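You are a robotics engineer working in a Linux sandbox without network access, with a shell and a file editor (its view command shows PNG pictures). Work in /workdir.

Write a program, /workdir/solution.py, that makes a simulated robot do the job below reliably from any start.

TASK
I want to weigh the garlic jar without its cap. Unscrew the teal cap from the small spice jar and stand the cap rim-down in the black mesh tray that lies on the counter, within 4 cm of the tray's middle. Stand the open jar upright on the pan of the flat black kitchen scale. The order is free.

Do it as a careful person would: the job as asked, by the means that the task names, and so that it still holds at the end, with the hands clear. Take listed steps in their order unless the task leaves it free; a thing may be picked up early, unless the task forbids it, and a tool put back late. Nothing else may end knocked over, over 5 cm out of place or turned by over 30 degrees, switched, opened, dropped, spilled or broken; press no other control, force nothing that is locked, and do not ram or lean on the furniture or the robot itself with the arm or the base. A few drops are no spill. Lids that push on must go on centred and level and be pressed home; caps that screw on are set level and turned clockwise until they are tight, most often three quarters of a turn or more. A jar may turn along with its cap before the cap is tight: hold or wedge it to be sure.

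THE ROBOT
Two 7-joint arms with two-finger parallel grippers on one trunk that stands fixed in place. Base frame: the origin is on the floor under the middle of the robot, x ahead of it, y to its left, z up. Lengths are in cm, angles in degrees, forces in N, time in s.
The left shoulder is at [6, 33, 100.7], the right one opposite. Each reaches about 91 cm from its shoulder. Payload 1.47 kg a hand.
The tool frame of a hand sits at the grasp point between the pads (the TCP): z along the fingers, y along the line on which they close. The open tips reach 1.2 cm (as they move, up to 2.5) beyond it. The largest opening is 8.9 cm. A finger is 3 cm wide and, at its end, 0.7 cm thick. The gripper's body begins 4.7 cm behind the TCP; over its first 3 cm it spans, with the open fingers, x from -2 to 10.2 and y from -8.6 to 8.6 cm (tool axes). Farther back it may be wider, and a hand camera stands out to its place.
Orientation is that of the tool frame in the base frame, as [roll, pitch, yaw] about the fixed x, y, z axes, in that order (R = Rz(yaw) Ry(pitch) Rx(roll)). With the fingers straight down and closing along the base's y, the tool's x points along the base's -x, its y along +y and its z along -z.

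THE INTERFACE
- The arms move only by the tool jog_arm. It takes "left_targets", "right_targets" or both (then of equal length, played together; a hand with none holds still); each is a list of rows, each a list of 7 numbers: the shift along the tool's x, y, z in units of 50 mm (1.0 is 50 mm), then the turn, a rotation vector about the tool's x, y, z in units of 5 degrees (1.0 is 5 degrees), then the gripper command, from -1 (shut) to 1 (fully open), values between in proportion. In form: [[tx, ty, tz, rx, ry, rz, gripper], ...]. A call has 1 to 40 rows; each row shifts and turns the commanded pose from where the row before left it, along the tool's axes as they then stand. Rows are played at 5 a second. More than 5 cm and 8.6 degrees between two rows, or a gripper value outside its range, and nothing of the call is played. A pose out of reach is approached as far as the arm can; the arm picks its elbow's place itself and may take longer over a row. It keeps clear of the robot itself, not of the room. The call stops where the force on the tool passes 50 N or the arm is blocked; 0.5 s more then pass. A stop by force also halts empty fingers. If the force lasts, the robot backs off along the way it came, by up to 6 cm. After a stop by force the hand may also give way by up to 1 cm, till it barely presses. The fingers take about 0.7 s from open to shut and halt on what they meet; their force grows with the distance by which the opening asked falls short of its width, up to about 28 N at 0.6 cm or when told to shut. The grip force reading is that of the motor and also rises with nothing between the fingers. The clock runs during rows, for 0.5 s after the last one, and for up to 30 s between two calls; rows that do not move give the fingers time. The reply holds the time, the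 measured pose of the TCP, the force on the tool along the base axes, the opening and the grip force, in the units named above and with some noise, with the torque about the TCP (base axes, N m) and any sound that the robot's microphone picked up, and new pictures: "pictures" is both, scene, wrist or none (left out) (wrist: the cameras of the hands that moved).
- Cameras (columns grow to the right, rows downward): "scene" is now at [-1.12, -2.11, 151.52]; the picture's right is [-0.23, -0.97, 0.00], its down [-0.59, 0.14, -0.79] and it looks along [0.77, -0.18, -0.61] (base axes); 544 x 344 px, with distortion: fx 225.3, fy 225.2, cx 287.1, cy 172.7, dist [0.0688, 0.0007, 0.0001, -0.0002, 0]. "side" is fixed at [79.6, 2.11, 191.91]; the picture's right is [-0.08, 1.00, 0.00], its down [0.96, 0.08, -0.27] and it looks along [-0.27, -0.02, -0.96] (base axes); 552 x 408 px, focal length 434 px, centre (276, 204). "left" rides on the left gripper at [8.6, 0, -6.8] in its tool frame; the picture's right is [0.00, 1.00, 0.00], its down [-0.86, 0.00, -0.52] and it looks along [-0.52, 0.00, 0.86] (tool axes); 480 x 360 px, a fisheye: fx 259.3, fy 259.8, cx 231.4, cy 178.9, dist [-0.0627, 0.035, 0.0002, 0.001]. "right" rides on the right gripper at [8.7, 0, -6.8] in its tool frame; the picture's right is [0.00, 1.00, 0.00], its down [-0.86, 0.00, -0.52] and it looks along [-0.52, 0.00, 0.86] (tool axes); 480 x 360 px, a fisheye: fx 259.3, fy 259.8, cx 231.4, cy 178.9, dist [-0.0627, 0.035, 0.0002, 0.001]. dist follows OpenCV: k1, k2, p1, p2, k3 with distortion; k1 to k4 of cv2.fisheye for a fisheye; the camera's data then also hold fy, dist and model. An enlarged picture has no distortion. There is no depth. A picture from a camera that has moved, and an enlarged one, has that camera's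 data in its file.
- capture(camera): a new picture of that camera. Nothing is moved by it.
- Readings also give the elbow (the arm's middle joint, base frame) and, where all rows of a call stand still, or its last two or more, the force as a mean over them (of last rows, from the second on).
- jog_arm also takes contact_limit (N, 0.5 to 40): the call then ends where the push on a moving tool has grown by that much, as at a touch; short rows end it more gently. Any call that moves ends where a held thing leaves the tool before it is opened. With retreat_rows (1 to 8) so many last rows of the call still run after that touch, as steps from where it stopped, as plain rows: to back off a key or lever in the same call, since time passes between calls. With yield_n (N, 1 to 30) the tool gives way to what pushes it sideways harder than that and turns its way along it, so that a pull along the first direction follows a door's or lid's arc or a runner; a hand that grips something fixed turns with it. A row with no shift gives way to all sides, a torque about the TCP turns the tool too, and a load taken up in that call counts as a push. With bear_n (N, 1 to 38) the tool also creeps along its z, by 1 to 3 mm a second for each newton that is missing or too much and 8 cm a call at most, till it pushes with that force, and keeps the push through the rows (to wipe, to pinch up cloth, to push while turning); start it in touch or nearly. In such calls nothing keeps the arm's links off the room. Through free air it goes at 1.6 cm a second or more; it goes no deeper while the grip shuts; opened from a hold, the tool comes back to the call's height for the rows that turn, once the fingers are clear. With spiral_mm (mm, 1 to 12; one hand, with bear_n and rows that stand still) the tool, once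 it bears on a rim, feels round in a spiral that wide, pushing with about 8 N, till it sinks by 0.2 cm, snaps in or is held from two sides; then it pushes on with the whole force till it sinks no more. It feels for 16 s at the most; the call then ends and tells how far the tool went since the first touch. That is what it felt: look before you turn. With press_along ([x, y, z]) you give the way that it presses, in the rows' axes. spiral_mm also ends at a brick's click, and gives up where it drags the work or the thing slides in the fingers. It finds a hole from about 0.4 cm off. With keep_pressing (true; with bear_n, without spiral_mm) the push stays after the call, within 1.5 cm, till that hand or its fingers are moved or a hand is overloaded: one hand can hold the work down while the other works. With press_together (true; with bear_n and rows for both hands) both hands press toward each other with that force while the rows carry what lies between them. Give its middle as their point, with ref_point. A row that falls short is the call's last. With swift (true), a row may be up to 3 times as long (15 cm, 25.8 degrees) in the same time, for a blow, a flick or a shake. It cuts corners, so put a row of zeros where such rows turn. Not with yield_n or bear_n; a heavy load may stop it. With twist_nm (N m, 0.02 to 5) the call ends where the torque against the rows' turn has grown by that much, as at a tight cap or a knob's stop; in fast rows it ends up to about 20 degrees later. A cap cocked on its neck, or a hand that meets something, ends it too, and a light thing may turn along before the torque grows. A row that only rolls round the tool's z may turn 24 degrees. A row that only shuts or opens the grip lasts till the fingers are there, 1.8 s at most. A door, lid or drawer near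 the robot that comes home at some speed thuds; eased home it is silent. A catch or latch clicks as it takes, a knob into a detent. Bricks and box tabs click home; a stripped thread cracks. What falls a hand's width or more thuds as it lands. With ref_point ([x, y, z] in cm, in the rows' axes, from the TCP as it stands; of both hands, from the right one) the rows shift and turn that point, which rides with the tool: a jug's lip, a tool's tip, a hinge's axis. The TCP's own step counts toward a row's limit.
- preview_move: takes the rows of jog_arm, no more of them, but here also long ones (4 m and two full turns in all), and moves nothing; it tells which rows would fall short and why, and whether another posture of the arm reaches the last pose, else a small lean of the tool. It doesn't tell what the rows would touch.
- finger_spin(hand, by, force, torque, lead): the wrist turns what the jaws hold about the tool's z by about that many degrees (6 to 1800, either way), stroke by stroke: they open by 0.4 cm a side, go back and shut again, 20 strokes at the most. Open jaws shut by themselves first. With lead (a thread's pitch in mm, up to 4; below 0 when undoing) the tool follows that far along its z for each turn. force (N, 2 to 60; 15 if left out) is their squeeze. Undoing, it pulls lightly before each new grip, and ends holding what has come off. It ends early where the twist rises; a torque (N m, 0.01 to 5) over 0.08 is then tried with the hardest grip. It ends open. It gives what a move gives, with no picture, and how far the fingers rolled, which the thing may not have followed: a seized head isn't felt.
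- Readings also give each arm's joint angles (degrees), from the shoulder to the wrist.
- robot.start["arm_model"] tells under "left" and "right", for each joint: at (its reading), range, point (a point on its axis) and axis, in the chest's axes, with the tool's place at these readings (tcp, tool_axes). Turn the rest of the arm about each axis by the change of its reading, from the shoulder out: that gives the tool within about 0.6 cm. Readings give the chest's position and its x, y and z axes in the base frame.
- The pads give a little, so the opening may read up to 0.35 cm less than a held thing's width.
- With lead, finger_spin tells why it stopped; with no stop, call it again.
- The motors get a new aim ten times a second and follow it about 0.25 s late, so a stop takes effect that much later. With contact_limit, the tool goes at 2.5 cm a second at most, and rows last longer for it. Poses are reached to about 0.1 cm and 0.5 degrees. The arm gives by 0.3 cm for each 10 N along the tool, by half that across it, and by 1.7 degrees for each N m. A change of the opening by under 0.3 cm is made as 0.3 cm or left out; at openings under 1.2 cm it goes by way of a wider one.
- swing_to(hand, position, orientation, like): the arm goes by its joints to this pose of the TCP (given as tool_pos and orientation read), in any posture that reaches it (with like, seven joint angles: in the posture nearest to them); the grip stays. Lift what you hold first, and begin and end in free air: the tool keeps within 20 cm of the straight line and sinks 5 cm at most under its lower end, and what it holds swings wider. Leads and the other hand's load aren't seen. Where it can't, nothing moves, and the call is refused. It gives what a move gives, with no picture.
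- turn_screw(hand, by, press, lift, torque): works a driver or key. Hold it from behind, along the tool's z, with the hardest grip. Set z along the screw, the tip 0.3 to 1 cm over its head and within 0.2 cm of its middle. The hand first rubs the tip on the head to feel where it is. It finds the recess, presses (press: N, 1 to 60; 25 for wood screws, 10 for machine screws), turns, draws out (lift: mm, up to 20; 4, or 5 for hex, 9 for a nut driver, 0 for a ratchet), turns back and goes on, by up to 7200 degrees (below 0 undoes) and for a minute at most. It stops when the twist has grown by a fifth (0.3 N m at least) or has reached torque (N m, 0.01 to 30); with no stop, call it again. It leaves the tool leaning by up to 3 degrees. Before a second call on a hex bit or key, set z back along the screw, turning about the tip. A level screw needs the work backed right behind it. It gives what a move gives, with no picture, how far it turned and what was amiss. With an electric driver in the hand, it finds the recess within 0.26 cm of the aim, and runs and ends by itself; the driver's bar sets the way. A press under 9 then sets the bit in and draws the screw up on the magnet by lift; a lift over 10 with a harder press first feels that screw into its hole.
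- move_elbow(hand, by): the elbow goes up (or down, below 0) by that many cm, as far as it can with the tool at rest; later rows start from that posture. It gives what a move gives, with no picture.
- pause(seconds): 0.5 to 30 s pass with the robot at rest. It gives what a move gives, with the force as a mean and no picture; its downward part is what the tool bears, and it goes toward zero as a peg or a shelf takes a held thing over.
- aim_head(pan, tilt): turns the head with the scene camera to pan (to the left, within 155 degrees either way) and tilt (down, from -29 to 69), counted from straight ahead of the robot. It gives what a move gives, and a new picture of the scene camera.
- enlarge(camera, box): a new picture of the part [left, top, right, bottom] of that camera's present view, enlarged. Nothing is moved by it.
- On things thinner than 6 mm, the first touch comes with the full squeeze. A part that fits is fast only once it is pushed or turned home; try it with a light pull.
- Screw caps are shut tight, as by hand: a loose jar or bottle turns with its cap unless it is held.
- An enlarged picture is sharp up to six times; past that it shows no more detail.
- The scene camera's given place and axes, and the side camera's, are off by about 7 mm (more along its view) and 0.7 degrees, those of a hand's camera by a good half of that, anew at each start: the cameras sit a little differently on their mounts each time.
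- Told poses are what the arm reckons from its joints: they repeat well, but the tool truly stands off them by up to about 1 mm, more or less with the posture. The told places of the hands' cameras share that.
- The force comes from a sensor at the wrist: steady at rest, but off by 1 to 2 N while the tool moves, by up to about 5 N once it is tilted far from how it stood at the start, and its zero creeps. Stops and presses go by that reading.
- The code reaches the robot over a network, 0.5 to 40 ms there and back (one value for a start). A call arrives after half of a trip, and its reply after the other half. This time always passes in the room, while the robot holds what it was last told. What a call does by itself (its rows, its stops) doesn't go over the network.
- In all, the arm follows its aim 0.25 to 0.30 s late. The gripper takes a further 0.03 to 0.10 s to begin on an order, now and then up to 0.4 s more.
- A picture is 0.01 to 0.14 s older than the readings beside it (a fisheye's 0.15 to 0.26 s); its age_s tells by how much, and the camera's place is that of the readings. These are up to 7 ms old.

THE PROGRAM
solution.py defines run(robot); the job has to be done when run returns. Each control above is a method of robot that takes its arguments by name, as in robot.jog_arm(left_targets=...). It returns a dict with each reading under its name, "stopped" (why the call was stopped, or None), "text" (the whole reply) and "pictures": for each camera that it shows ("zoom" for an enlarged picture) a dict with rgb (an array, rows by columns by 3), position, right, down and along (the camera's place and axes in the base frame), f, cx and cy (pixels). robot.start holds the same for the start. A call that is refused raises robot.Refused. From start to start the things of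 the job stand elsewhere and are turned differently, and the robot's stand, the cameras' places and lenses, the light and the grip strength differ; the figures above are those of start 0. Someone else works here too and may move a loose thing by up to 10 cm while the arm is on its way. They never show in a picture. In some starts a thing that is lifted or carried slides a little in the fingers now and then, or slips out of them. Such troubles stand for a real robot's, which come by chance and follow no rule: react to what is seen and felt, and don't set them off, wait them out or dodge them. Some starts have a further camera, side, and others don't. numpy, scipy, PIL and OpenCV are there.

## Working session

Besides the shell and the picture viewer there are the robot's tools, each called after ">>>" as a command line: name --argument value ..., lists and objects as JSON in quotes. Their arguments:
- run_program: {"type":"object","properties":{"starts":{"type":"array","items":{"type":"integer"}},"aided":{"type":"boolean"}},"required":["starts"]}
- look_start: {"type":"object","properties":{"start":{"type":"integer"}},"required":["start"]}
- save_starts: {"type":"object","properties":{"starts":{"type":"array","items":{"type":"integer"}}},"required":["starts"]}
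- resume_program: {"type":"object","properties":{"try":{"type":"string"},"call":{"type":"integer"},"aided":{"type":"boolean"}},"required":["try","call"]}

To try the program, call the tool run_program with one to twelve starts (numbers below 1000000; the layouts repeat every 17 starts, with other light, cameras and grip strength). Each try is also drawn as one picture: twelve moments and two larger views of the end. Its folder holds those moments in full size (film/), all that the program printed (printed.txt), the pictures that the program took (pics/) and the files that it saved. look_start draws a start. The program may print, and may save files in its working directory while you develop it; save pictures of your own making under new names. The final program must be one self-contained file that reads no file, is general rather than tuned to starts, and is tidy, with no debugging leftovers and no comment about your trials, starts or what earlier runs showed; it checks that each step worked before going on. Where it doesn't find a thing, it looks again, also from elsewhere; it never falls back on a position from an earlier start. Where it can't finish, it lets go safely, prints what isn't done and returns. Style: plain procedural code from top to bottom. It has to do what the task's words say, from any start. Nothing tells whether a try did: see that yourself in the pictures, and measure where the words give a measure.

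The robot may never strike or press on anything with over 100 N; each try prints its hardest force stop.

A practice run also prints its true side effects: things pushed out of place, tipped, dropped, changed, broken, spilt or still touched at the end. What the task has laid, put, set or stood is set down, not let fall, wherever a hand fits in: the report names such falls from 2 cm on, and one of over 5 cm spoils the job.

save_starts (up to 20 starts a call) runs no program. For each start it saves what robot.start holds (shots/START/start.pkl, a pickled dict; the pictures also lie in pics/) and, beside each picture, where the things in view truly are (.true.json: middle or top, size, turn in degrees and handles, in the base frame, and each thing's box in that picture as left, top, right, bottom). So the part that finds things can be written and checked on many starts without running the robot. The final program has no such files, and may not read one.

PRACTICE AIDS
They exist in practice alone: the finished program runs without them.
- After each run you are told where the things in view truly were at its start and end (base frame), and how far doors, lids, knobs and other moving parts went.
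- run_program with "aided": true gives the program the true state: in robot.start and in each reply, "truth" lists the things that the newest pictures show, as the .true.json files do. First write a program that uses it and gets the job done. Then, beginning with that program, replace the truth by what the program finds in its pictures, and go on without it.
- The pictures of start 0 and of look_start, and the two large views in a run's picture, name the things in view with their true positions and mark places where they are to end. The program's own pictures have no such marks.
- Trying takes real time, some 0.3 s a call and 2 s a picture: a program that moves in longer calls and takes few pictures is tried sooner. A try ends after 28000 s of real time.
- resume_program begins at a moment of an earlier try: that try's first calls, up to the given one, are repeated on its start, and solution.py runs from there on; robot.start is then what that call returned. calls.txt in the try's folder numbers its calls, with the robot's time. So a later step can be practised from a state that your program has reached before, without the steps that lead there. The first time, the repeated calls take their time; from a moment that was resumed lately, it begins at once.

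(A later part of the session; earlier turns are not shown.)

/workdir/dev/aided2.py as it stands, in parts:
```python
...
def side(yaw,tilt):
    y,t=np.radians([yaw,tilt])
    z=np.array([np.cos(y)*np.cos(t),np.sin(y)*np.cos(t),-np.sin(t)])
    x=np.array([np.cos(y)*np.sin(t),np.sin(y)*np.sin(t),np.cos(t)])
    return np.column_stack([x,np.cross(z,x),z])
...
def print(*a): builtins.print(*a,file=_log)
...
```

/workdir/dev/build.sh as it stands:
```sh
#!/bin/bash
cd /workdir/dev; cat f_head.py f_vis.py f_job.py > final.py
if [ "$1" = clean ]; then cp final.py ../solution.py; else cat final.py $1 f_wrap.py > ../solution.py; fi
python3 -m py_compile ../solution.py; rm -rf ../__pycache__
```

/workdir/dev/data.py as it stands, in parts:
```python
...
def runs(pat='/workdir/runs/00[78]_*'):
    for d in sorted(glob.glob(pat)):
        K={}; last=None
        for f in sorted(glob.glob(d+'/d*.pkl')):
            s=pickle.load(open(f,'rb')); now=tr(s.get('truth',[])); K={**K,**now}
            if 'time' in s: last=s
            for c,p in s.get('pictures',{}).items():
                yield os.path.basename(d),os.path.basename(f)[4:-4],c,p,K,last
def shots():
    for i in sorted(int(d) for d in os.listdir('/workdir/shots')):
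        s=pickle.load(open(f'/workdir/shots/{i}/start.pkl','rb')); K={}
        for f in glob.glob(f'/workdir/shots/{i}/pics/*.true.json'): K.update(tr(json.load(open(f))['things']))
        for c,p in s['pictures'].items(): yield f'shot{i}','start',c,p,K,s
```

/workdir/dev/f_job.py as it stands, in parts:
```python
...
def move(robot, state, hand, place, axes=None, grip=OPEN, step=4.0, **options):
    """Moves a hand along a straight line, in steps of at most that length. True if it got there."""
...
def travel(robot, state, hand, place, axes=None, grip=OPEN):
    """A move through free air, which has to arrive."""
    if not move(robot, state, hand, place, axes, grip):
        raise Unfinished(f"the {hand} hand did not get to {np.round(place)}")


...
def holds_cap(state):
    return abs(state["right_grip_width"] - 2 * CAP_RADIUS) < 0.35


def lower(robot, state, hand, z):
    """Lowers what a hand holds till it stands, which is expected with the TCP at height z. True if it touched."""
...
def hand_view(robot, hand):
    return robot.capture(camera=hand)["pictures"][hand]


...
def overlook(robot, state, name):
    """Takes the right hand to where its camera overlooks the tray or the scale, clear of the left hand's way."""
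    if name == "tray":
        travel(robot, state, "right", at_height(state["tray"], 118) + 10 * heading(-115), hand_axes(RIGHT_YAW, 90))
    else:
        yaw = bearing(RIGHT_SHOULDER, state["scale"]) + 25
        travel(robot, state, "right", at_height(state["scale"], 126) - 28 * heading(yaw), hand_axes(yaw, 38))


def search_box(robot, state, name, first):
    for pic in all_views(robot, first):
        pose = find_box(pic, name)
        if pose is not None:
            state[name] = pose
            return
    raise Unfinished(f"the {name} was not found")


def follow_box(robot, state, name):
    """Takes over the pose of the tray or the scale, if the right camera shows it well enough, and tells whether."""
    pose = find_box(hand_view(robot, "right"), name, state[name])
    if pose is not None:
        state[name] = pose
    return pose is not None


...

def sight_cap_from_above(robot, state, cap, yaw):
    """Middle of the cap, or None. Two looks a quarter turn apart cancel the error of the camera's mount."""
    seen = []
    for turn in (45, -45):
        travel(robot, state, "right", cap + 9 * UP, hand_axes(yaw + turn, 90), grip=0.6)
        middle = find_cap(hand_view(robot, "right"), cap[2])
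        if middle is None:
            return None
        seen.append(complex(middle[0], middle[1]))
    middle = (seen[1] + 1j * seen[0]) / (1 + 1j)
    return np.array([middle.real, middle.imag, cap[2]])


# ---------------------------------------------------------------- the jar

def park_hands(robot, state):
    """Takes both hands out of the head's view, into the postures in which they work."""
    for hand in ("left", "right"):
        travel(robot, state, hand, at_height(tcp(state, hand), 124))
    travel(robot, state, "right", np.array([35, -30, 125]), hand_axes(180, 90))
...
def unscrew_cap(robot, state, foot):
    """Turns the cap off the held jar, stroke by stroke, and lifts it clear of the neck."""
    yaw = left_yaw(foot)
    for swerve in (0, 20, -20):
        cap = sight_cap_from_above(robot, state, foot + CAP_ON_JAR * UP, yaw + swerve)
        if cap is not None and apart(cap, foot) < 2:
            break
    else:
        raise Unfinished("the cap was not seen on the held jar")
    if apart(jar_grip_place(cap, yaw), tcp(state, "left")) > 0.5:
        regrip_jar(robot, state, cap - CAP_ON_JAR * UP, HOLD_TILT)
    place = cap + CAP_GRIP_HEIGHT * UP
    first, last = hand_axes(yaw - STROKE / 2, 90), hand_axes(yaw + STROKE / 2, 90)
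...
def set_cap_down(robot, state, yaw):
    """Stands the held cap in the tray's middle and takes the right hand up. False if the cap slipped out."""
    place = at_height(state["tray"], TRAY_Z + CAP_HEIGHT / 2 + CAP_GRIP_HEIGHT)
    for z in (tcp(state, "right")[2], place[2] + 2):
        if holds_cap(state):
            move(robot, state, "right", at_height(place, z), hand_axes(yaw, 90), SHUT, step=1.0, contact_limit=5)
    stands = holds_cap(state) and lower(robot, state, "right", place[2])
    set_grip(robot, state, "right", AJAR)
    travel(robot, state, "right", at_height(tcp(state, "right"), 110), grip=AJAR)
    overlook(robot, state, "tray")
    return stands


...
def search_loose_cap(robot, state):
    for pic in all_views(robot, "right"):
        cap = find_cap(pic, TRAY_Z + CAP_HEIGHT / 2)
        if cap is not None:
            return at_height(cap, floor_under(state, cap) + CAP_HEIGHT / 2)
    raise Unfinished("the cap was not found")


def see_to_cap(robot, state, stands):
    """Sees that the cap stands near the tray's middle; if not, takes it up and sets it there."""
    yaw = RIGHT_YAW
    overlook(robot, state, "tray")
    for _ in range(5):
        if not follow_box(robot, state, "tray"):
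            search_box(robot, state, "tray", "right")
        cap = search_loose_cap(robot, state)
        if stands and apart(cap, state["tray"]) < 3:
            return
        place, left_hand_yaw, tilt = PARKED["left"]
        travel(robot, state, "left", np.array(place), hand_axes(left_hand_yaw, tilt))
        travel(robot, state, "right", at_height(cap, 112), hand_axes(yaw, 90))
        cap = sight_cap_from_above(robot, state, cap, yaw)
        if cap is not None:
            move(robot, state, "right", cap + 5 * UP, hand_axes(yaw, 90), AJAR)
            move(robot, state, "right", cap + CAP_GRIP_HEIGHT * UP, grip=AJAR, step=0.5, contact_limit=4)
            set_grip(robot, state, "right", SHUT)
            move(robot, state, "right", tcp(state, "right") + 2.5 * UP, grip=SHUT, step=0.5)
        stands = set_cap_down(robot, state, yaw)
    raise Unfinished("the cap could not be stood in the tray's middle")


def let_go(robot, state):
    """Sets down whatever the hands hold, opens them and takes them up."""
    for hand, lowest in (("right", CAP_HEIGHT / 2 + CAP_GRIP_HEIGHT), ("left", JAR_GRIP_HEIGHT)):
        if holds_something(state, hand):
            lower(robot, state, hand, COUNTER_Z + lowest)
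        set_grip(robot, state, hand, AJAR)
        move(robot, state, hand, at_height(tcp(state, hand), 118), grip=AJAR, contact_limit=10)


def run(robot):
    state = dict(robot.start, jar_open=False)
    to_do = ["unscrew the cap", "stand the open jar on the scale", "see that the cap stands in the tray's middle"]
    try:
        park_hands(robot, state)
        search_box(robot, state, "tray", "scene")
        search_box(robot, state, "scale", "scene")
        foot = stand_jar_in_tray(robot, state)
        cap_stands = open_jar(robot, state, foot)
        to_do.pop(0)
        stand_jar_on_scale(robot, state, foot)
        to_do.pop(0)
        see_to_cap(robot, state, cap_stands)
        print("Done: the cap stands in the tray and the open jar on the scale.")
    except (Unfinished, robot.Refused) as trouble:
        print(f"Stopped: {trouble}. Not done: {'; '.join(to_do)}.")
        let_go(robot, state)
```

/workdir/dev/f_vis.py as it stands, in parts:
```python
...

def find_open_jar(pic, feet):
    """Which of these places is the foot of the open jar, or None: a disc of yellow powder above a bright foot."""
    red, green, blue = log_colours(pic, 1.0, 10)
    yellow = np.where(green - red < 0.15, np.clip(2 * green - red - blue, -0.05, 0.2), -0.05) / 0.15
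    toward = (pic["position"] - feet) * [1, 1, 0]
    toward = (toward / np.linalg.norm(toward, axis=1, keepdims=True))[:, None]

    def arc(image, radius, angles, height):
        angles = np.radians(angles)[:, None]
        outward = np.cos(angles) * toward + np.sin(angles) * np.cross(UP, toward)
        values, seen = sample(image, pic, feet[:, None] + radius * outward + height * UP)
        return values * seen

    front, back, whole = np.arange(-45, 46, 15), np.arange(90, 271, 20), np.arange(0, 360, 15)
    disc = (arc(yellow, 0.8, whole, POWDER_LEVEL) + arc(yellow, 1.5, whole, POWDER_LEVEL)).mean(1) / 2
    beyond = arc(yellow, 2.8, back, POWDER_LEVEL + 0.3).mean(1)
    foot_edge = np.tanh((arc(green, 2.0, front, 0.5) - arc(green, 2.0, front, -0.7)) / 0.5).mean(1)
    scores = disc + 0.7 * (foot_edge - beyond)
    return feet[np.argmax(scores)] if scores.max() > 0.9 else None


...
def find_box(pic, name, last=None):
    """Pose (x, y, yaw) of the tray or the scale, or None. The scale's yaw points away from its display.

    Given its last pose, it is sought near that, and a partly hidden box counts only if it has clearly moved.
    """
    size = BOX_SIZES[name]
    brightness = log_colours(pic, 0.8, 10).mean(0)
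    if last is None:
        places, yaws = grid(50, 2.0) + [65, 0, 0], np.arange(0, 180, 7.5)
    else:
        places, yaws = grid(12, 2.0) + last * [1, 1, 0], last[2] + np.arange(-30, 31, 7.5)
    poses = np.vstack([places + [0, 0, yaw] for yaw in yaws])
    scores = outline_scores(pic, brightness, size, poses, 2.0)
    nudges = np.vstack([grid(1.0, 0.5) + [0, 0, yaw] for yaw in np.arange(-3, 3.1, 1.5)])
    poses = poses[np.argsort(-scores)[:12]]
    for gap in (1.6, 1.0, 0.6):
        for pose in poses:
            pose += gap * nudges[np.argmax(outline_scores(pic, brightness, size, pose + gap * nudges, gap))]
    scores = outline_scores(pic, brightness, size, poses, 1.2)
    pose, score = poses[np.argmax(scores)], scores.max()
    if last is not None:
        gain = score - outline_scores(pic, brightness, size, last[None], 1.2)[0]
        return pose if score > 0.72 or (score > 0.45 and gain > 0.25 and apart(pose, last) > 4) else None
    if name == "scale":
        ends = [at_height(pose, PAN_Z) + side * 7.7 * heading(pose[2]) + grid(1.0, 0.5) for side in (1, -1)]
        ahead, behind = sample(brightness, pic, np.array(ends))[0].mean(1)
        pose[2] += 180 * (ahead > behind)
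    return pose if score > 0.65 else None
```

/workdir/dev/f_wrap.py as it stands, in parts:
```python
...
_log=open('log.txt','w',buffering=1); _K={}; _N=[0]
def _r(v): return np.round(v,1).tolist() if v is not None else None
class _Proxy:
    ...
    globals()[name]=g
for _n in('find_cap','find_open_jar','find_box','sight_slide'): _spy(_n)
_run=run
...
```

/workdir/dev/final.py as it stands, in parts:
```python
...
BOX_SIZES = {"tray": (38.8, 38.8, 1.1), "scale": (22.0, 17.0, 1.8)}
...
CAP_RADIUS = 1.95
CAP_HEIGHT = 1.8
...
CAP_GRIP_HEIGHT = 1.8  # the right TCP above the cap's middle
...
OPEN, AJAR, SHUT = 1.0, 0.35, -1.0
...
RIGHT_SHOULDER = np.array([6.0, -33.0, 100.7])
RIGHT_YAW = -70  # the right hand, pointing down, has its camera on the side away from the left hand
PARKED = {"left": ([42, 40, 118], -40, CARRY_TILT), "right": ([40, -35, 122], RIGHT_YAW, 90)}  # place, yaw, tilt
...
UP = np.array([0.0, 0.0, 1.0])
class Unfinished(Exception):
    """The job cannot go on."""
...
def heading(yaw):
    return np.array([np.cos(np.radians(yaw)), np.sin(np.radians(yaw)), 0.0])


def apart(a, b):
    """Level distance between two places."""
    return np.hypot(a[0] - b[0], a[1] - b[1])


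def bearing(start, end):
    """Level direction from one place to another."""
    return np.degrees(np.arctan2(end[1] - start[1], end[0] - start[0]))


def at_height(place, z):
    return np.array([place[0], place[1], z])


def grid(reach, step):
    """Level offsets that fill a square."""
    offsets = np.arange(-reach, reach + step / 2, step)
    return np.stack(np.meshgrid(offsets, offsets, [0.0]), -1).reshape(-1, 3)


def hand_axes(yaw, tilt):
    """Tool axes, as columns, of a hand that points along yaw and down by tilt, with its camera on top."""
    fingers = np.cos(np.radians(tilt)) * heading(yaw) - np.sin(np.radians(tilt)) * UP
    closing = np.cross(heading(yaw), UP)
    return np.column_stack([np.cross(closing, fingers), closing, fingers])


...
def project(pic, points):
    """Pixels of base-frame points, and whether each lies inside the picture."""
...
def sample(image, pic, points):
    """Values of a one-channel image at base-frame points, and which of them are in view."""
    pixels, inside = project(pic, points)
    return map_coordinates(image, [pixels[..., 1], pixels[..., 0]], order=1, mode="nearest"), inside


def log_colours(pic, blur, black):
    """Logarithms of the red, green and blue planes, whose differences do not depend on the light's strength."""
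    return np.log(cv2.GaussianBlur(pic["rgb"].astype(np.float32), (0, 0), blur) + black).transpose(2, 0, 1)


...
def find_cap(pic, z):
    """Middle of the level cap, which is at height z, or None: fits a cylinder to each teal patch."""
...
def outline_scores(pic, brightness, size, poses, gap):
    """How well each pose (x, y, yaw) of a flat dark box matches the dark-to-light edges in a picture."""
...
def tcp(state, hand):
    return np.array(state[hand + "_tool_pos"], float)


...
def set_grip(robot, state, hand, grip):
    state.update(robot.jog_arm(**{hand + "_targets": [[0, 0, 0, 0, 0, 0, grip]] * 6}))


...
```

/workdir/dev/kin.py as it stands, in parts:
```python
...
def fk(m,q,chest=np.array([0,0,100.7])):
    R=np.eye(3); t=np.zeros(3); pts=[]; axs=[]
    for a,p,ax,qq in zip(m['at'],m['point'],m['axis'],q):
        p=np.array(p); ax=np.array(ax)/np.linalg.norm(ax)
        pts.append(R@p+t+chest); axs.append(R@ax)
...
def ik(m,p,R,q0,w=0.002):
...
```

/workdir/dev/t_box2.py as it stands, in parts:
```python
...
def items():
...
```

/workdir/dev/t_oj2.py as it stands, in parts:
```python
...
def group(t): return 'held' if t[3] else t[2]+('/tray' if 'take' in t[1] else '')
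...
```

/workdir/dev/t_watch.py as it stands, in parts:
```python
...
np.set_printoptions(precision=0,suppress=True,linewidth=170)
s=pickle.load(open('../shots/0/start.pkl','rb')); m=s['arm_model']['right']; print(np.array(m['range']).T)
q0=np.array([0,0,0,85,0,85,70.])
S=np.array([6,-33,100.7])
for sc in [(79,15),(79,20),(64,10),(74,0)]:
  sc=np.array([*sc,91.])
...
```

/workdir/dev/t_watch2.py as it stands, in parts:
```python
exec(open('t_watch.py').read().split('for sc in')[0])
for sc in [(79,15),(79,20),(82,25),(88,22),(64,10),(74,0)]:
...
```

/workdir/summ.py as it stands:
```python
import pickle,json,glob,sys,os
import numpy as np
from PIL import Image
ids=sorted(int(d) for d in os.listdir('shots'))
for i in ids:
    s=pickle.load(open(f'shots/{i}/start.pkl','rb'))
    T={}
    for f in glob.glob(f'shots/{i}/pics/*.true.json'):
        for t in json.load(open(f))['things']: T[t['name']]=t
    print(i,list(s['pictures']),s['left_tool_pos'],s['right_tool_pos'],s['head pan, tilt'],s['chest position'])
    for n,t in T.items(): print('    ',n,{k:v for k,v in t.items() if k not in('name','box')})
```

View /workdir/pics/t.png

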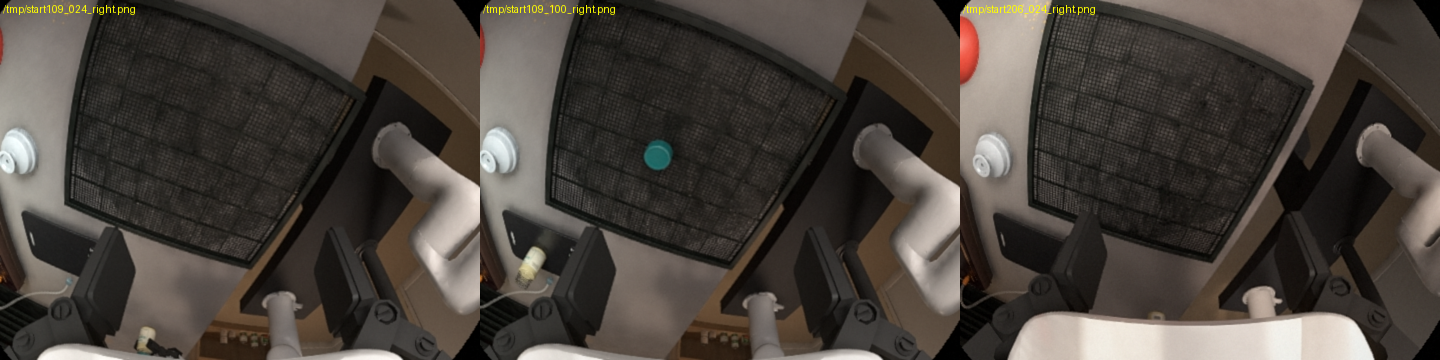

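```bash
cd /workdir/dev && cat > t_box5.py <<'E'
import numpy as np,glob,pickle,re,sys,data,final as F
from multiprocessing import Pool
TR={}
for d,t,c,p,K,s in data.shots():
    if c=='scene' and int(d[4:])<17: TR[int(d[4:])]=dict(tray=np.array([*K['tray'][:2],K['trayyaw']]),scale=np.array([K['pan'][0]-1.8,K['pan'][1],0]))
def one(a):
    d,n,name,who=a; T=TR[int(d.split('start')[1])%17][name]
    c,p=list(pickle.load(open(glob.glob(f'{d}/d{n:03d}_*')[0],'rb'))['pictures'].items())[0]
    b=F.log_colours(p,.8,10).mean(0); size=F.BOX_SIZES[name]
    near=np.vstack([T+F.grid(3 if c=='scene' else 1.5,.25)+[0,0,y] for y in (-1.5,0,1.5)]); s=F.outline_scores(p,b,size,near,1.2)
    far=np.vstack([T+F.grid(12,.75)+[0,0,y] for y in range(-30,31,5)]); far=far[np.hypot(*(far-T)[:,:2].T)>(6 if c=='scene' else 4)]
    return name,c,d[-3:],n,s.max(),F.outline_scores(p,b,size,far,1.2).max(),F.apart(near[s.argmax()],T)
A=[]
for pat in sys.argv[1:]:
  for d in sorted(glob.glob(f'../runs/{pat}_*')):
    L=open(d+'/log.txt').read().splitlines()
    for a,b in zip(L,L[1:]):
        if b.startswith('    find_box'): A.append((d,int(a.split()[0]),b.split()[1],a.split()[1]))
with Pool(2) as P: R=P.map(one,A)
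for k in sorted({r[:2] for r in R}):
    X=np.array([r[4:] for r in R if r[:2]==k])
    print(k,len(X),'true',np.percentile(X[:,0],[0,5,25,50]).round(2),'false',np.percentile(X[:,1],[50,95,100]).round(2),'margin',np.percentile(X[:,0]-X[:,1],[0,5]).round(2),'err',np.percentile(X[:,2],[50,100]).round(1))
E
python3 t_box5.py 012 013 014
```

```text
('scale', 'right') 158 true [0.72 0.78 0.83 0.89] false [0.53 0.57 0.62] margin [0.2  0.25] err [0.8 1.6]
('scale', 'scene') 22 true [0.76 0.77 0.81 0.85] false [0.48 0.52 0.52] margin [0.32 0.33] err [1.3 2.9]
('tray', 'right') 165 true [0.58 0.66 0.76 0.81] false [0.55 0.64 0.67] margin [0.05 0.08] err [0.8 1.7]
('tray', 'scene') 25 true [0.79 0.8  0.86 0.94] false [0.52 0.57 0.57] margin [0.28 0.28] err [1.1 3. ]
```

```bash
cd /workdir/dev && cat > t_watch3.py <<'E'
exec(open('t_watch.py').read().split('for sc in')[0].replace("print(np.array(m['range']).T)",""))
for tr in [(60,-13),(60,-28),(45,-23),(55,-33),(68,-13),(68,-28)]:
    for z,back,hd,yaw in((118,10,-115,-70),(121,12,-115,-80),(121,13,-125,-80)):
        p=F.at_height(tr,z)+back*F.heading(hd); q,e=ik(m,p,F.hand_axes(yaw,90),q0)
        print(tr,p,'err %.1f j4 %.0f'%(e,q[3]),end=' | ')
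    print()
E
python3 t_watch3.py
```

```text
(60, -13) [ 56. -22. 118.] err 0.0 j4 66 | (60, -13) [ 55. -24. 121.] err 0.0 j4 59 | (60, -13) [ 53. -24. 121.] err 0.0 j4 67 | 
(60, -28) [ 56. -37. 118.] err 0.0 j4 70 | (60, -28) [ 55. -39. 121.] err 0.0 j4 61 | (60, -28) [ 53. -39. 121.] err 0.0 j4 69 | 
(45, -23) [ 41. -32. 118.] err 0.0 j4 102 | (45, -23) [ 40. -34. 121.] err 0.0 j4 96 | (45, -23) [ 38. -34. 121.] err 0.0 j4 100 | 
(55, -33) [ 51. -42. 118.] err 0.0 j4 81 | (55, -33) [ 50. -44. 121.] err 0.0 j4 74 | (55, -33) [ 48. -44. 121.] err 0.0 j4 80 | 
(68, -13) [ 64. -22. 118.] err 1.0 j4 23 | (68, -13) [ 63. -24. 121.] err 1.9 j4 23 | (68, -13) [ 61. -24. 121.] err 0.6 j4 23 | 
(68, -28) [ 64. -37. 118.] err 0.5 j4 23 | (68, -28) [ 63. -39. 121.] err 1.7 j4 23 | (68, -28) [ 61. -39. 121.] err 0.3 j4 23 | 
```

```bash
cd /workdir/dev && python3 - <<'E'
def sub(path, pairs):
    s=open(path).read()
    for a,b in pairs:
        assert s.count(a)==1,(path,a,s.count(a))
        s=s.replace(a,b)
    open(path,'w').write(s)
def cut(s,a,b):
    i=s.index(a); j=s.index(b,i); return s[i:j]
v=open('f_vis.py').read(); s=open('f_job.py').read()
sub('f_vis.py',[
('''Given its last pose, it is sought near that, and a partly hidden box counts only if it has clearly moved.''','''Given its last pose, it is sought near that, and a partly hidden box counts if it has hardly moved.'''),
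(cut(v,'    if last is not None:\n        gain','        ends = ['),'''    if name == "scale" and last is None:
'''),
('''    return pose if score > 0.65 else None''','''    unmoved = last is not None and apart(pose, last) < 4
    return pose if score > (0.55 if unmoved else 0.7) else None'''),
])
sub('f_job.py',[
(cut(s,'    if name == "tray":\n        travel','def search_box'),'''    if name == "tray":
        move(robot, state, "right", at_height(state["tray"], 121) + [-9, -11, 0], hand_axes(RIGHT_YAW - 10, 90))
    else:
        yaw = bearing(RIGHT_SHOULDER, state["scale"]) + 25
        move(robot, state, "right", at_height(state["scale"], 126) - 28 * heading(yaw), hand_axes(yaw, 38))


'''),
])
E
./build.sh
cat > t_moved.py <<'E'
import glob,re,numpy as np,data,sys
J={int(d[4:]):K['jar'] for d,t,c,p,K,s in data.shots() if c=='scene' and int(d[4:])<17}
o=[]
for d in sorted(glob.glob('../runs/01[0-9]_*')+glob.glob('../runs/0[2-9][0-9]_*')):
    m=re.search(r'set_grip/close_on_jar/take_jar L \[(.*?)\]',open(d+'/log.txt').read())
    if m:
        e=np.hypot(*(np.array(eval(m.group(1)))-J[int(d.split('start')[1])%17])[:2]); o.append(e)
        if abs(e-1.2)>1: print(d,round(e,1))
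print(len(o),np.percentile(o,[0,50,100]).round(1))
E
python3 t_moved.py
```

```text
46 [0.5 1.  1.6]
```

```bash
cd /workdir/dev && cat > x_dropcap.py <<'E'

_move=move; _once=[]
def move(robot,state,hand,place,axes=None,grip=OPEN,step=4.0,**o):
    if hand=='right' and grip==SHUT and step==1.0 and not _once:
        _once.append(1)
        k={-18:0.0,-23:0.12,-28:0.22,-13:0.32,-33:0.5,-22:0.9}[min((-18,-23,-28,-13,-33,-22),key=lambda y:abs(y-place[1]) if y!=-22 else (0 if 49<place[0]<53.5 else 99))]
        p=tcp(state,hand); 
        if k: _move(robot,state,hand,p+k*(place-p),None,SHUT,1.0)
        print('drop at',k)
        set_grip(robot,state,hand,0.1); set_grip(robot,state,hand,SHUT)
        return False
    return _move(robot,state,hand,place,axes,grip,step,**o)
E
./build.sh x_dropcap.py
```

```text
(no output)
```

>>> run_program --starts '[0,3,16,14,8,7]' --aided true

```text
start 0: the program ran to its end; ended at 198 s after 115 calls; force stops 0; side effects: none; picture: runs/015_start0/film.png
truly, at the start (base frame, cm): spice jar middle [49.7, 26.5, 96.0], turned 47.0 degrees; lid middle [49.7, 26.5, 100.4], turned 47.0 degrees; bottom drying tray top [60.0, -18.0, 91.5], turned -90.0 degrees; kitchen scale pan top [80.8, 15.0, 92.8], turned -90.0 degrees
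truly, at the end (base frame, cm): spice jar middle [81.5, 14.7, 97.8], turned 51.0 degrees; lid middle [59.5, -18.3, 92.4], turned 135.0 degrees; bottom drying tray top [60.0, -18.0, 91.5], turned -90.0 degrees; kitchen scale pan top [80.8, 15.0, 92.8], turned -90.0 degrees; bottom drying tray middle [60.0, -18.3, 91.6], turned -90.0 degrees; lid lifter middle [74.9, -43.3, 91.9], turned 25.0 degrees; empty pint jar middle [74.0, -55.0, 97.1], turned -80.0 degrees
truly, parts that move: kitchen scale tare button slides from 0 (shut) to 2 (open) mm: -0 at the start, -0 to -0 on the way, -0 at the end; top right unit drawer slides from 0 (shut) to 475 (open) mm: 0 at the start, 0 to 0 on the way, 0 at the end; sealer lock lever turns from 0 (shut) to 75 (open) degrees: 0 at the start, 0 to 0 on the way, 0 at the end; sealer lid turns from 0 (shut) to 100 (open) degrees: -0 at the start, -0 to -0 on the way, -0 at the end; vacuum button slides from 0 (shut) to 2 (open) mm: -0 at the start, -0 to -0 on the way, -0 at the end; seal button slides from 0 (shut) to 2 (open) mm: -0 at the start, -0 to -0 on the way, -0 at the end; stop button slides from 0 (shut) to 2 (open) mm: -0 at the start, -0 to -0 on the way, -0 at the end; second right unit drawer slides from 0 (shut) to 475 (open) mm: 0 at the start, 0 to 0 on the way, 0 at the end
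drop at 0.0
Done: the cap stands in the tray and the open jar on the scale.

start 3: the program ran to its end; ended at 206 s after 121 calls; force stops 0; side effects: none; picture: runs/015_start3/film.png
truly, at the start (base frame, cm): spice jar middle [64.4, 28.9, 96.0], turned -124.0 degrees; lid middle [64.4, 28.9, 100.4], turned -124.0 degrees; bottom drying tray top [60.0, -23.0, 91.5], turned -90.0 degrees; kitchen scale pan top [80.8, 10.0, 92.8], turned -90.0 degrees; bottom drying tray middle [60.0, -23.3, 91.6], turned -90.0 degrees
truly, at the end (base frame, cm): spice jar middle [81.2, 10.4, 97.8], turned -139.0 degrees; lid middle [60.0, -23.5, 92.4], turned -79.0 degrees; bottom drying tray top [60.0, -23.0, 91.5], turned -90.0 degrees; kitchen scale pan top [80.8, 10.0, 92.8], turned -90.0 degrees; bottom drying tray middle [60.0, -23.3, 91.6], turned -90.0 degrees; lid lifter middle [75.0, -48.3, 91.9], turned 25.0 degrees; empty pint jar middle [74.0, -60.0, 97.1], turned -80.0 degrees
truly, parts that move: kitchen scale tare button slides from 0 (shut) to 2 (open) mm: -0 at the start, -0 to -0 on the way, -0 at the end; sealer lid turns from 0 (shut) to 100 (open) degrees: -0 at the start, -0 to -0 on the way, -0 at the end; top right unit drawer slides from 0 (shut) to 475 (open) mm: 0 at the start, 0 to 0 on the way, 0 at the end; sealer lock lever turns from 0 (shut) to 75 (open) degrees: 0 at the start, 0 to 0 on the way, 0 at the end; vacuum button slides from 0 (shut) to 2 (open) mm: -0 at the start, -0 to -0 on the way, -0 at the end; seal button slides from 0 (shut) to 2 (open) mm: -0 at the start, -0 to -0 on the way, -0 at the end; stop button slides from 0 (shut) to 2 (open) mm: -0 at the start, -0 to -0 on the way, -0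 at the end; dial turns from 0 (shut) to 355 (open) degrees: 0 at the start, 0 to 0 on the way, 0 at the end
drop at 0.12
Done: the cap stands in the tray and the open jar on the scale.

start 16: the program ran to its end; ended at 205 s after 119 calls; force stops 0; side effects: none; picture: runs/015_start16/film.png
truly, at the start (base frame, cm): spice jar middle [58.3, 26.9, 96.0], turned 76.0 degrees; lid middle [58.3, 26.9, 100.4], turned 76.0 degrees; bottom drying tray top [60.0, -28.0, 91.5], turned -90.0 degrees; kitchen scale pan top [80.8, 5.0, 92.8], turned -90.0 degrees; bottom drying tray middle [60.0, -28.3, 91.6], turned -90.0 degrees; kitchen scale tare button middle [70.4, -0.5, 92.9], slid to -0.0 (shut 0.0, open 0.2)
truly, at the end (base frame, cm): spice jar middle [80.7, 5.6, 97.8], turned 64.0 degrees; lid middle [59.7, -28.5, 92.4], turned 133.0 degrees; bottom drying tray top [60.0, -28.0, 91.5], turned -90.0 degrees; kitchen scale pan top [80.8, 5.0, 92.8], turned -90.0 degrees; bottom drying tray middle [60.0, -28.3, 91.6], turned -90.0 degrees; lid lifter middle [74.9, -53.3, 91.9], turned 25.0 degrees; empty pint jar middle [74.0, -65.0, 97.1], turned -80.0 degrees
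truly, parts that move: kitchen scale tare button slides from 0 (shut) to 2 (open) mm: -0 at the start, -0 to -0 on the way, -0 at the end; top right unit drawer slides from 0 (shut) to 475 (open) mm: 0 at the start, 0 to 0 on the way, 0 at the end; sealer lock lever turns from 0 (shut) to 75 (open) degrees: 0 at the start, 0 to 0 on the way, 0 at the end; sealer lid turns from 0 (shut) to 100 (open) degrees: -0 at the start, -0 to -0 on the way, -0 at the end; vacuum button slides from 0 (shut) to 2 (open) mm: -0 at the start, -0 to -0 on the way, -0 at the end; seal button slides from 0 (shut) to 2 (open) mm: -0 at the start, -0 to -0 on the way, -0 at the end; stop button slides from 0 (shut) to 2 (open) mm: -0 at the start, -0 to -0 on the way, -0 at the end; second right unit drawer slides from 0 (shut) to 475 (open) mm: 0 at the start, 0 to 0 on the way, 0 at the end
drop at 0.22
Done: the cap stands in the tray and the open jar on the scale.

start 14: the program ran to its end; ended at 199 s after 116 calls; force stops 0; side effects: none; picture: runs/015_start14/film.png
truly, at the start (base frame, cm): spice jar middle [51.6, 31.1, 96.0], turned 44.0 degrees; lid middle [51.6, 31.1, 100.4], turned 44.0 degrees; bottom drying tray top [60.0, -13.0, 91.5], turned -90.0 degrees; kitchen scale pan top [80.8, 20.0, 92.8], turned -90.0 degrees; bottom drying tray middle [60.0, -13.3, 91.6], turned -90.0 degrees; kitchen scale tare button middle [70.4, 14.5, 92.9], slid to -0.0 (shut 0.0, open 0.2)
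truly, at the end (base frame, cm): spice jar middle [80.6, 20.2, 97.8], turned 45.0 degrees; lid middle [60.1, -13.3, 92.4], turned -6.0 degrees; bottom drying tray top [60.0, -13.0, 91.5], turned -90.0 degrees; kitchen scale pan top [80.8, 20.0, 92.8], turned -90.0 degrees; bottom drying tray middle [60.0, -13.3, 91.6], turned -90.0 degrees; lid lifter middle [74.9, -38.3, 91.9], turned 25.0 degrees; empty pint jar middle [74.0, -50.0, 97.1], turned -80.0 degrees
truly, parts that move: kitchen scale tare button slides from 0 (shut) to 2 (open) mm: -0 at the start, -0 to -0 on the way, -0 at the end; top right unit drawer slides from 0 (shut) to 475 (open) mm: 0 at the start, 0 to 0 on the way, 0 at the end; sealer lock lever turns from 0 (shut) to 75 (open) degrees: 0 at the start, 0 to 0 on the way, 0 at the end; sealer lid turns from 0 (shut) to 100 (open) degrees: -0 at the start, -0 to -0 on the way, -0 at the end; vacuum button slides from 0 (shut) to 2 (open) mm: -0 at the start, -0 to -0 on the way, -0 at the end; seal button slides from 0 (shut) to 2 (open) mm: -0 at the start, -0 to -0 on the way, -0 at the end; stop button slides from 0 (shut) to 2 (open) mm: -0 at the start, -0 to -0 on the way, -0 at the end; second right unit drawer slides from 0 (shut) to 475 (open) mm: 0 at the start, 0 to 0 on the way, 0 at the end
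drop at 0.32
Done: the cap stands in the tray and the open jar on the scale.

start 8: the program ran to its end; ended at 204 s after 122 calls; force stops 0; side effects: none; picture: runs/015_start8/film.png
truly, at the start (base frame, cm): spice jar middle [44.1, 20.0, 96.0], turned -148.0 degrees; lid middle [44.1, 20.0, 100.4], turned -148.0 degrees; bottom drying tray top [55.0, -33.0, 91.5], turned -90.0 degrees; kitchen scale pan top [75.8, 0.0, 92.8], turned -90.0 degrees; kitchen scale tare button middle [65.4, -5.5, 92.9], slid to -0.0 (shut 0.0, open 0.2); bottom drying tray middle [55.0, -33.3, 91.6], turned -90.0 degrees; kitchen scale middle [74.0, 0.0, 91.9], turned -90.0 degrees
truly, at the end (base frame, cm): spice jar middle [76.1, -0.6, 97.8], turned -138.0 degrees; lid middle [54.5, -33.5, 92.4], turned 111.0 degrees; bottom drying tray top [55.0, -33.0, 91.5], turned -90.0 degrees; kitchen scale pan top [75.8, 0.0, 92.8], turned -90.0 degrees; bottom drying tray middle [55.0, -33.3, 91.6], turned -90.0 degrees; lid lifter middle [69.9, -58.3, 91.9], turned 25.0 degrees; empty pint jar middle [69.0, -70.0, 97.1], turned -80.0 degrees
truly, parts that move: kitchen scale tare button slides from 0 (shut) to 2 (open) mm: -0 at the start, -0 to -0 on the way, -0 at the end; top right unit drawer slides from 0 (shut) to 475 (open) mm: 0 at the start, 0 to 0 on the way, 0 at the end; sealer lock lever turns from 0 (shut) to 75 (open) degrees: 0 at the start, 0 to 0 on the way, 0 at the end; sealer lid turns from 0 (shut) to 100 (open) degrees: -0 at the start, -0 to -0 on the way, -0 at the end; vacuum button slides from 0 (shut) to 2 (open) mm: -0 at the start, -0 to -0 on the way, -0 at the end; seal button slides from 0 (shut) to 2 (open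) mm: -0 at the start, -0 to -0 on the way, -0 at the end; stop button slides from 0 (shut) to 2 (open) mm: -0 at the start, -0 to -0 on the way, -0 at the end; second right unit drawer slides from 0 (shut) to 475 (open) mm: 0 at the start, 0 to 0 on the way, 0 at the end
drop at 0.5
Done: the cap stands in the tray and the open jar on the scale.

start 7: the program ran to its end; ended at 208 s after 122 calls; force stops 0; side effects: spice jar/cap was dropped, not set down; picture: runs/015_start7/film.png
truly, at the start (base frame, cm): spice jar middle [50.0, 31.8, 96.0], turned 53.0 degrees; lid middle [50.0, 31.8, 100.4], turned 53.0 degrees; bottom drying tray top [51.3, -22.2, 91.5], turned -94.0 degrees; kitchen scale pan top [75.8, 10.0, 92.8], turned -90.0 degrees; bottom drying tray middle [51.3, -22.5, 91.6], turned -94.0 degrees; kitchen scale tare button middle [65.4, 4.5, 92.9], slid to -0.0 (shut 0.0, open 0.2)
truly, at the end (base frame, cm): spice jar middle [74.9, 10.6, 97.8], turned 48.0 degrees; lid middle [51.7, -22.1, 92.4], turned -40.0 degrees; bottom drying tray top [51.3, -22.2, 91.5], turned -94.0 degrees; kitchen scale pan top [75.8, 10.0, 92.8], turned -90.0 degrees; bottom drying tray middle [51.3, -22.5, 91.6], turned -94.0 degrees; lid lifter middle [69.9, -48.3, 91.9], turned 25.0 degrees; grey hose plug middle [74.6, 24.9, 91.6], turned 61.0 degrees
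truly, parts that move: kitchen scale tare button slides from 0 (shut) to 2 (open) mm: -0 at the start, -0 to -0 on the way, -0 at the end; top right unit drawer slides from 0 (shut) to 475 (open) mm: 0 at the start, 0 to 0 on the way, 0 at the end; sealer lock lever turns from 0 (shut) to 75 (open) degrees: 0 at the start, 0 to 0 on the way, 0 at the end; sealer lid turns from 0 (shut) to 100 (open) degrees: -0 at the start, -0 to -0 on the way, -0 at the end; vacuum button slides from 0 (shut) to 2 (open) mm: -0 at the start, -0 to -0 on the way, -0 at the end; seal button slides from 0 (shut) to 2 (open) mm: -0 at the start, -0 to -0 on the way, -0 at the end; stop button slides from 0 (shut) to 2 (open) mm: -0 at the start, -0 to -0 on the way, -0 at the end; second right unit drawer slides from 0 (shut) to 475 (open) mm: 0 at the start, 0 to 0 on the way, 0 at the end
drop at 0.9
Done: the cap stands in the tray and the open jar on the scale.
```

```bash
cd /workdir/dev; for s in 0 3 16 14 8 7; do echo -n "$s: "; grep "TRUE lid" ../runs/015_start$s/log.txt | awk '{$1=$2=""; print}' | awk -F, '{split($3,a,"]"); if (a[1]+0<94) printf "%s |", $0}'; echo; done; python3 summ.py 015
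```

```text
0:   [45.8, -6.9, 92.4] 180 |  [59.5, -18.3, 92.4] 180 |
3:   [65.3, -32.2, 92.4] 180 |  [60.0, -23.5, 92.4] 180 |
16:   [63.2, -13.9, 92.4] 180 |  [59.7, -28.5, 92.4] 180 |
14:   [53.6, -5.7, 92.4] 0 |  [60.1, -13.3, 92.4] 0 |
8:   [53.2, -25.1, 92.4] 180 |  [54.5, -33.5, 92.4] 179 |
7:   [51.9, -17.6, 92.4] 180 |  [51.7, -22.1, 92.4] 180 |
0 approaches 3 takes 1 strokes 4 caps 0 | 63:set_grip R width 4.83->0.0 at [49.5, -8.7, 105.5] | drop at 0.0
Done
3 approaches 3 takes 1 strokes 4 caps 0 | 22:carry_jar L width 4.28->4.0 at [62.8, 29.6, 100.8]; 69:set_grip R width 4.91->0.0 at [51.7, -15.1, 105.5] | drop at 0.12
Done
7 approaches 3 takes 1 strokes 4 caps 0 | 70:set_grip R width 4.83->0.0 at [50.8, -21.2, 105.5] | drop at 0.9
Done
8 approaches 3 takes 1 strokes 4 caps 0 | 70:set_grip R width 4.87->0.0 at [50.0, -29.1, 105.6] | drop at 0.5
Done
14 approaches 3 takes 1 strokes 4 caps 0 | 64:set_grip R width 4.93->0.0 at [53.3, -6.8, 105.5] | drop at 0.32
Done
16 approaches 3 takes 1 strokes 4 caps 0 | 67:set_grip R width 4.87->0.0 at [51.9, -20.8, 105.5] | drop at 0.22
Done
```

```bash
cd /workdir/dev && cat > t_up0.py <<'E'
import numpy as np,pickle,glob,cv2,data,final as F
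from PIL import Image
rows={}
for d,tag,c,p,K,last in data.runs('/workdir/runs/01[25]_*'):
    if c=='right' and 'lid' in K and K['lid'][2]<93 and ('loose' in tag or 'above' in tag):
        m=F.find_cap(p,92.4)
        if m is None: print('none',d,tag); continue
        u,v=F.project(p,m)[0]; r=p['f']*3/np.linalg.norm(m-p['position'])
        M=np.array([[60/r,0,60-u*60/r],[0,60/r,60-v*60/r]])
        im=cv2.warpAffine(p['rgb'],M,(120,120),flags=cv2.INTER_CUBIC); cv2.putText(im,str(int(K['lidtilt'])),(2,12),0,.4,(255,255,0))
        rows.setdefault('loose' in tag,[]).append(im)
W=13
out=[]
for k in rows:
    L=rows[k][-W:] if not k else rows[k][:6]+rows[k][6::2]
    out.append(np.hstack((L+[np.zeros((120,120,3),np.uint8)]*W)[:W]))
Image.fromarray(np.vstack(out)).save('../pics/t.png')
E
python3 t_up0.py
```

```text
(no output)
```

View /workdir/pics/t.png

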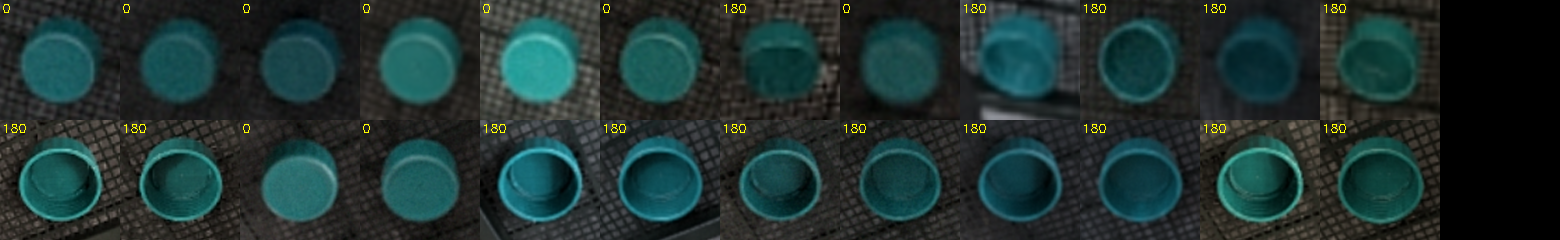

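```bash
cd /workdir/dev && cat > t_up1.py <<'E'
import numpy as np,pickle,glob,data,final as F
from final import *
def hollow(pic,cap):
    away=bearing(pic['position'],cap)
    outward=np.array([heading(away+a) for a in range(-90,91,10)])
    radii=np.arange(1.1,2.01,.1)[:,None,None]
    g=sample(log_colours(pic,.6,10)[1],pic,cap+CAP_HEIGHT/2*UP+radii*outward)[0]
    return np.median(g[5:].max(0)-g[:4].mean(0))
R={}
for d,tag,c,p,K,last in data.runs('/workdir/runs/01[0-5]_*'):
    if c=='right' and ('loose' in tag or 'above' in tag):
        z=92.4 if 'loose' in tag or p['position'][2]<111 else 100.9
        m=F.find_cap(p,z)
        if m is None: print('none',d,tag); continue
        up=K.get('lidtilt',0)>90
        R.setdefault(('far' if 'loose' in tag else 'close',z,up),[]).append(hollow(p,m))
for k,v in sorted(R.items()): print(k,len(v),np.percentile(v,[0,10,50,90,100]).round(2))
E
python3 t_up1.py; python3 - <<'E'
import sys; sys.path.insert(0,'/workdir/dev')
import os; os.chdir('/workdir/dev')
exec(open('t_watch.py').read().split('for sc in')[0].replace("print(np.array(m['range']).T)",""))
for tr in [(60,-13),(60,-28),(45,-23),(55,-33)]:
  for dy in (25,50):
    c=np.array([*tr,93.5]); yaw=F.bearing(S,c)+dy; q,_=ik(m,c+[0,0,15],F.hand_axes(-70,90),q0); line=''
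    for y in np.linspace(-70,yaw,6): q,e=ik(m,c+[0,0,9],F.hand_axes(y,90),q)
    for seq in ((100,115),(90,60,40,25)):
        for t in seq: q,e=ik(m,c,F.hand_axes(yaw,t),q)
        pts=fk(m,q)[2]; line+=f' tilt{t} e{e:.1f} {q} wrist z{pts[5][2]:.0f} elbow z{pts[3][2]:.0f}'
    print(tr,dy,line)
E
```

```text
('close', 92.4, False) 2 [0.04 0.04 0.04 0.04 0.04]
('close', 92.4, True) 10 [0.28 0.29 0.51 0.65 0.67]
('close', 100.9, False) 104 [-0.33 -0.03  0.03  0.05  0.08]
('far', 92.4, False) 33 [-0.09 -0.05 -0.01  0.    0.01]
('far', 92.4, True) 10 [-0.22 -0.01  0.15  0.2   0.34]
(60, -13) 25  tilt115 e0.0 [ 18.  48.  14.  51. -17. 105. -17.] wrist z119 elbow z116 tilt25 e0.0 [  -4.    7.   19.  130.  121.   31. -142.] wrist z109 elbow z129
(60, -13) 50  tilt115 e0.0 [ 18.  40.  16.  66. -26.  95. -36.] wrist z118 elbow z120 tilt25 e0.0 [ -23.   17.   29.  122.   83.   49. -130.] wrist z108 elbow z127
(60, -28) 25  tilt115 e0.0 [  5.  37.   7.  69. -12.  98. -18.] wrist z119 elbow z121 tilt25 e0.0 [  -6.    1.    5.  137.  122.   34. -142.] wrist z109 elbow z130
(60, -28) 50  tilt115 e0.0 [  6.  31.   9.  80. -20.  89. -37.] wrist z118 elbow z123 tilt25 e0.0 [ -20.   10.    8.  128.   87.   56. -132.] wrist z109 elbow z129
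(45, -23) 25  tilt115 e0.0 [ 20.   8.  -1. 111.  -8.  84. -18.] wrist z119 elbow z129 tilt25 e0.0 [ 72. -56. -78. 175.   5. -25. -66.] wrist z101 elbow z118
(45, -23) 50  tilt115 e0.0 [ 24.   4.  -1. 117. -16.  79. -35.] wrist z118 elbow z130 tilt25 e0.0 [  54.  -31.  -62.  155.   67.   37. -129.] wrist z108 elbow z127
(55, -33) 25  tilt115 e0.0 [  4.  25.   1.  88.  -9.  91. -19.] wrist z119 elbow z125 tilt25 e0.0 [   2.   -8.  -10.  147.  122.   34. -143.] wrist z109 elbow z130
(55, -33) 50  tilt115 e0.0 [  7.  20.   1.  96. -17.  84. -37.] wrist z118 elbow z126 tilt25 e0.0 [  -7.    2.  -13.  138.   87.   59. -135.] wrist z109 elbow z130
```

```bash
cd /workdir/dev && python3 - <<'E'
def sub(path, pairs):
    s=open(path).read()
    for a,b in pairs:
        assert s.count(a)==1,(path,a,s.count(a))
        s=s.replace(a,b)
    open(path,'w').write(s)
def cut(s,a,b):
    i=s.index(a); j=s.index(b,i); return s[i:j]
v=open('f_vis.py').read(); s=open('f_job.py').read()
sub('f_vis.py',[
('def find_open_jar','''def rim_contrast(pic, cap):
    """How much brighter the far edge of the cap's upper end is than what lies within: high if its rim is up."""
    outward = np.array([heading(bearing(pic["position"], cap) + a) for a in range(-90, 91, 10)])
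    rings = cap + CAP_HEIGHT / 2 * UP + np.linspace(1.1, 2.0, 10)[:, None, None] * outward
    values = sample(log_colours(pic, 0.6, 10)[1], pic, rings)[0]
    return np.median(values[5:].max(0) - values[:4].mean(0))


def find_open_jar'''),
])
sub('f_job.py',[
(cut(s,'def sight_cap_from_above','# ---------------------------------------------------------------- the jar'),'''def sight_cap_from_above(robot, state, cap, yaw):
    """Middle of the cap, or None, and whether its rim is up.

    Two looks a quarter turn apart cancel the error of the camera's mount.
    """
    seen, contrasts = [], []
    for turn in (45, -45):
        travel(robot, state, "right", cap + 9 * UP, hand_axes(yaw + turn, 90), grip=0.6)
        pic = hand_view(robot, "right")
        middle = find_cap(pic, cap[2])
        if middle is None:
            return None, False
        seen.append(complex(middle[0], middle[1]))
        contrasts.append(rim_contrast(pic, middle))
    middle = (seen[1] + 1j * seen[0]) / (1 + 1j)
    return np.array([middle.real, middle.imag, cap[2]]), np.mean(contrasts) > 0.17


'''),
('        cap = sight_cap_from_above(robot, state, foot +','        cap, _ = sight_cap_from_above(robot, state, foot +'),
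(cut(s,'def see_to_cap','def let_go'),'''def turn_cap_over(robot, state, cap):
    """Turns the cap over where it lies, by two quarter turns of the fingertips; in between it rests on its side."""
    yaw = bearing(RIGHT_SHOULDER, cap) + 50
    steep, flat = hand_axes(yaw, 115), hand_axes(yaw, 25)
    on_side = cap + (CAP_RADIUS - CAP_HEIGHT / 2) * UP
    # Each turn has its own place for the cap in the tool frame, which keeps the fingers' corners off the tray.
    for before, after, in_tool in ((cap, on_side, [0.4, 0, 2.05]), (on_side, cap, [-0.9, 0, 1.7])):
        travel(robot, state, "right", before - steep @ in_tool + 2 * UP, steep, AJAR)
        move(robot, state, "right", before - steep @ in_tool, grip=AJAR, step=0.25, contact_limit=4)
        set_grip(robot, state, "right", SHUT)
        if not holds_cap(state):
            break
        travel(robot, state, "right", tcp(state, "right") + 2 * UP, grip=SHUT)
        travel(robot, state, "right", after - flat @ in_tool + 1.5 * UP, flat, SHUT)
        lower(robot, state, "right", (after - flat @ in_tool)[2])
        set_grip(robot, state, "right", AJAR)
        travel(robot, state, "right", tcp(state, "right") + 1.5 * UP, grip=AJAR)
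    set_grip(robot, state, "right", AJAR)
    travel(robot, state, "right", at_height(tcp(state, "right"), 110), grip=AJAR)


def see_to_cap(robot, state, stands):
    """Sees that the cap was set down, rim-down, near the tray's middle; if not, takes it up and sets it right."""
    place, yaw, tilt = PARKED["left"]
    travel(robot, state, "left", np.array(place), hand_axes(yaw, tilt))
    for _ in range(7):
        overlook(robot, state, "tray")
        if not follow_box(robot, state, "tray"):
            search_box(robot, state, "tray", "scene")
        cap = search_loose_cap(robot, state)
        travel(robot, state, "right", at_height(cap, 112), hand_axes(RIGHT_YAW, 90))
        cap, rim_up = sight_cap_from_above(robot, state, cap, RIGHT_YAW)
        if cap is None:
            continue
        centred = apart(cap, state["tray"]) < 2.2
        if centred and rim_up:
            turn_cap_over(robot, state, cap)
        elif centred and stands:
            travel(robot, state, "right", at_height(cap, 115))
            return
        else:
            travel(robot, state, "right", cap + 5 * UP, hand_axes(RIGHT_YAW, 90), AJAR)
            move(robot, state, "right", cap + CAP_GRIP_HEIGHT * UP, grip=AJAR, step=0.5, contact_limit=4)
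            set_grip(robot, state, "right", SHUT)
            move(robot, state, "right", tcp(state, "right") + 2.5 * UP, grip=SHUT, step=0.5)
            stands = set_cap_down(robot, state, RIGHT_YAW)
    raise Unfinished("the cap could not be stood in the tray's middle")


'''),
('''    travel(robot, state, "right", at_height(tcp(state, "right"), 110), grip=AJAR)
    overlook(robot, state, "tray")
''','''    travel(robot, state, "right", at_height(tcp(state, "right"), 115), grip=AJAR)
'''),
])
s=open('f_wrap.py').read()
s=s.replace("'find_box','sight_slide')","'find_box','sight_slide','rim_contrast')").replace("np.round(v,1).tolist() if v is not None","np.round(v,1 if np.ndim(v) else 2).tolist() if v is not None")
open('f_wrap.py','w').write(s)
E
cat > x_resume_cap.py <<'E'

def run(robot):
    state = dict(robot.start, jar_open=True)
    T={t['name']:t for t in robot.start['truth']}
    state['tray']=np.array([*TRAY,-90.]); state['scale']=np.array([TRAY[0]+19,TRAY[1]+33,0.])
    try: see_to_cap(robot,state,False); print('Done')
    except Unfinished as e: print(e); let_go(robot,state)
E
grep -n "search_jar capture" ../runs/015_start0/log.txt | tail -1; sed -i 's/^def run(robot):/TRAY=(60,-18)\ndef run(robot):/; /T={t/d' x_resume_cap.py; ./build.sh x_resume_cap.py; grep "stand_jar_on_scale L" ../runs/015_start0/log.txt | tail -1; sed -n '94,96p' ../runs/015_start0/calls.txt | cut -c1-100
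```

```text
158:94 search_jar capture left
90 155.9 set_grip/raise_left_hand/stand_jar_on_scale L [80.2, 15.8, 98.7] w 8.9 F [-0.1, -0.2, 0.7] 
94 158.7 s capture
95 163.2 s jog_arm
96 163.2 s capture
```

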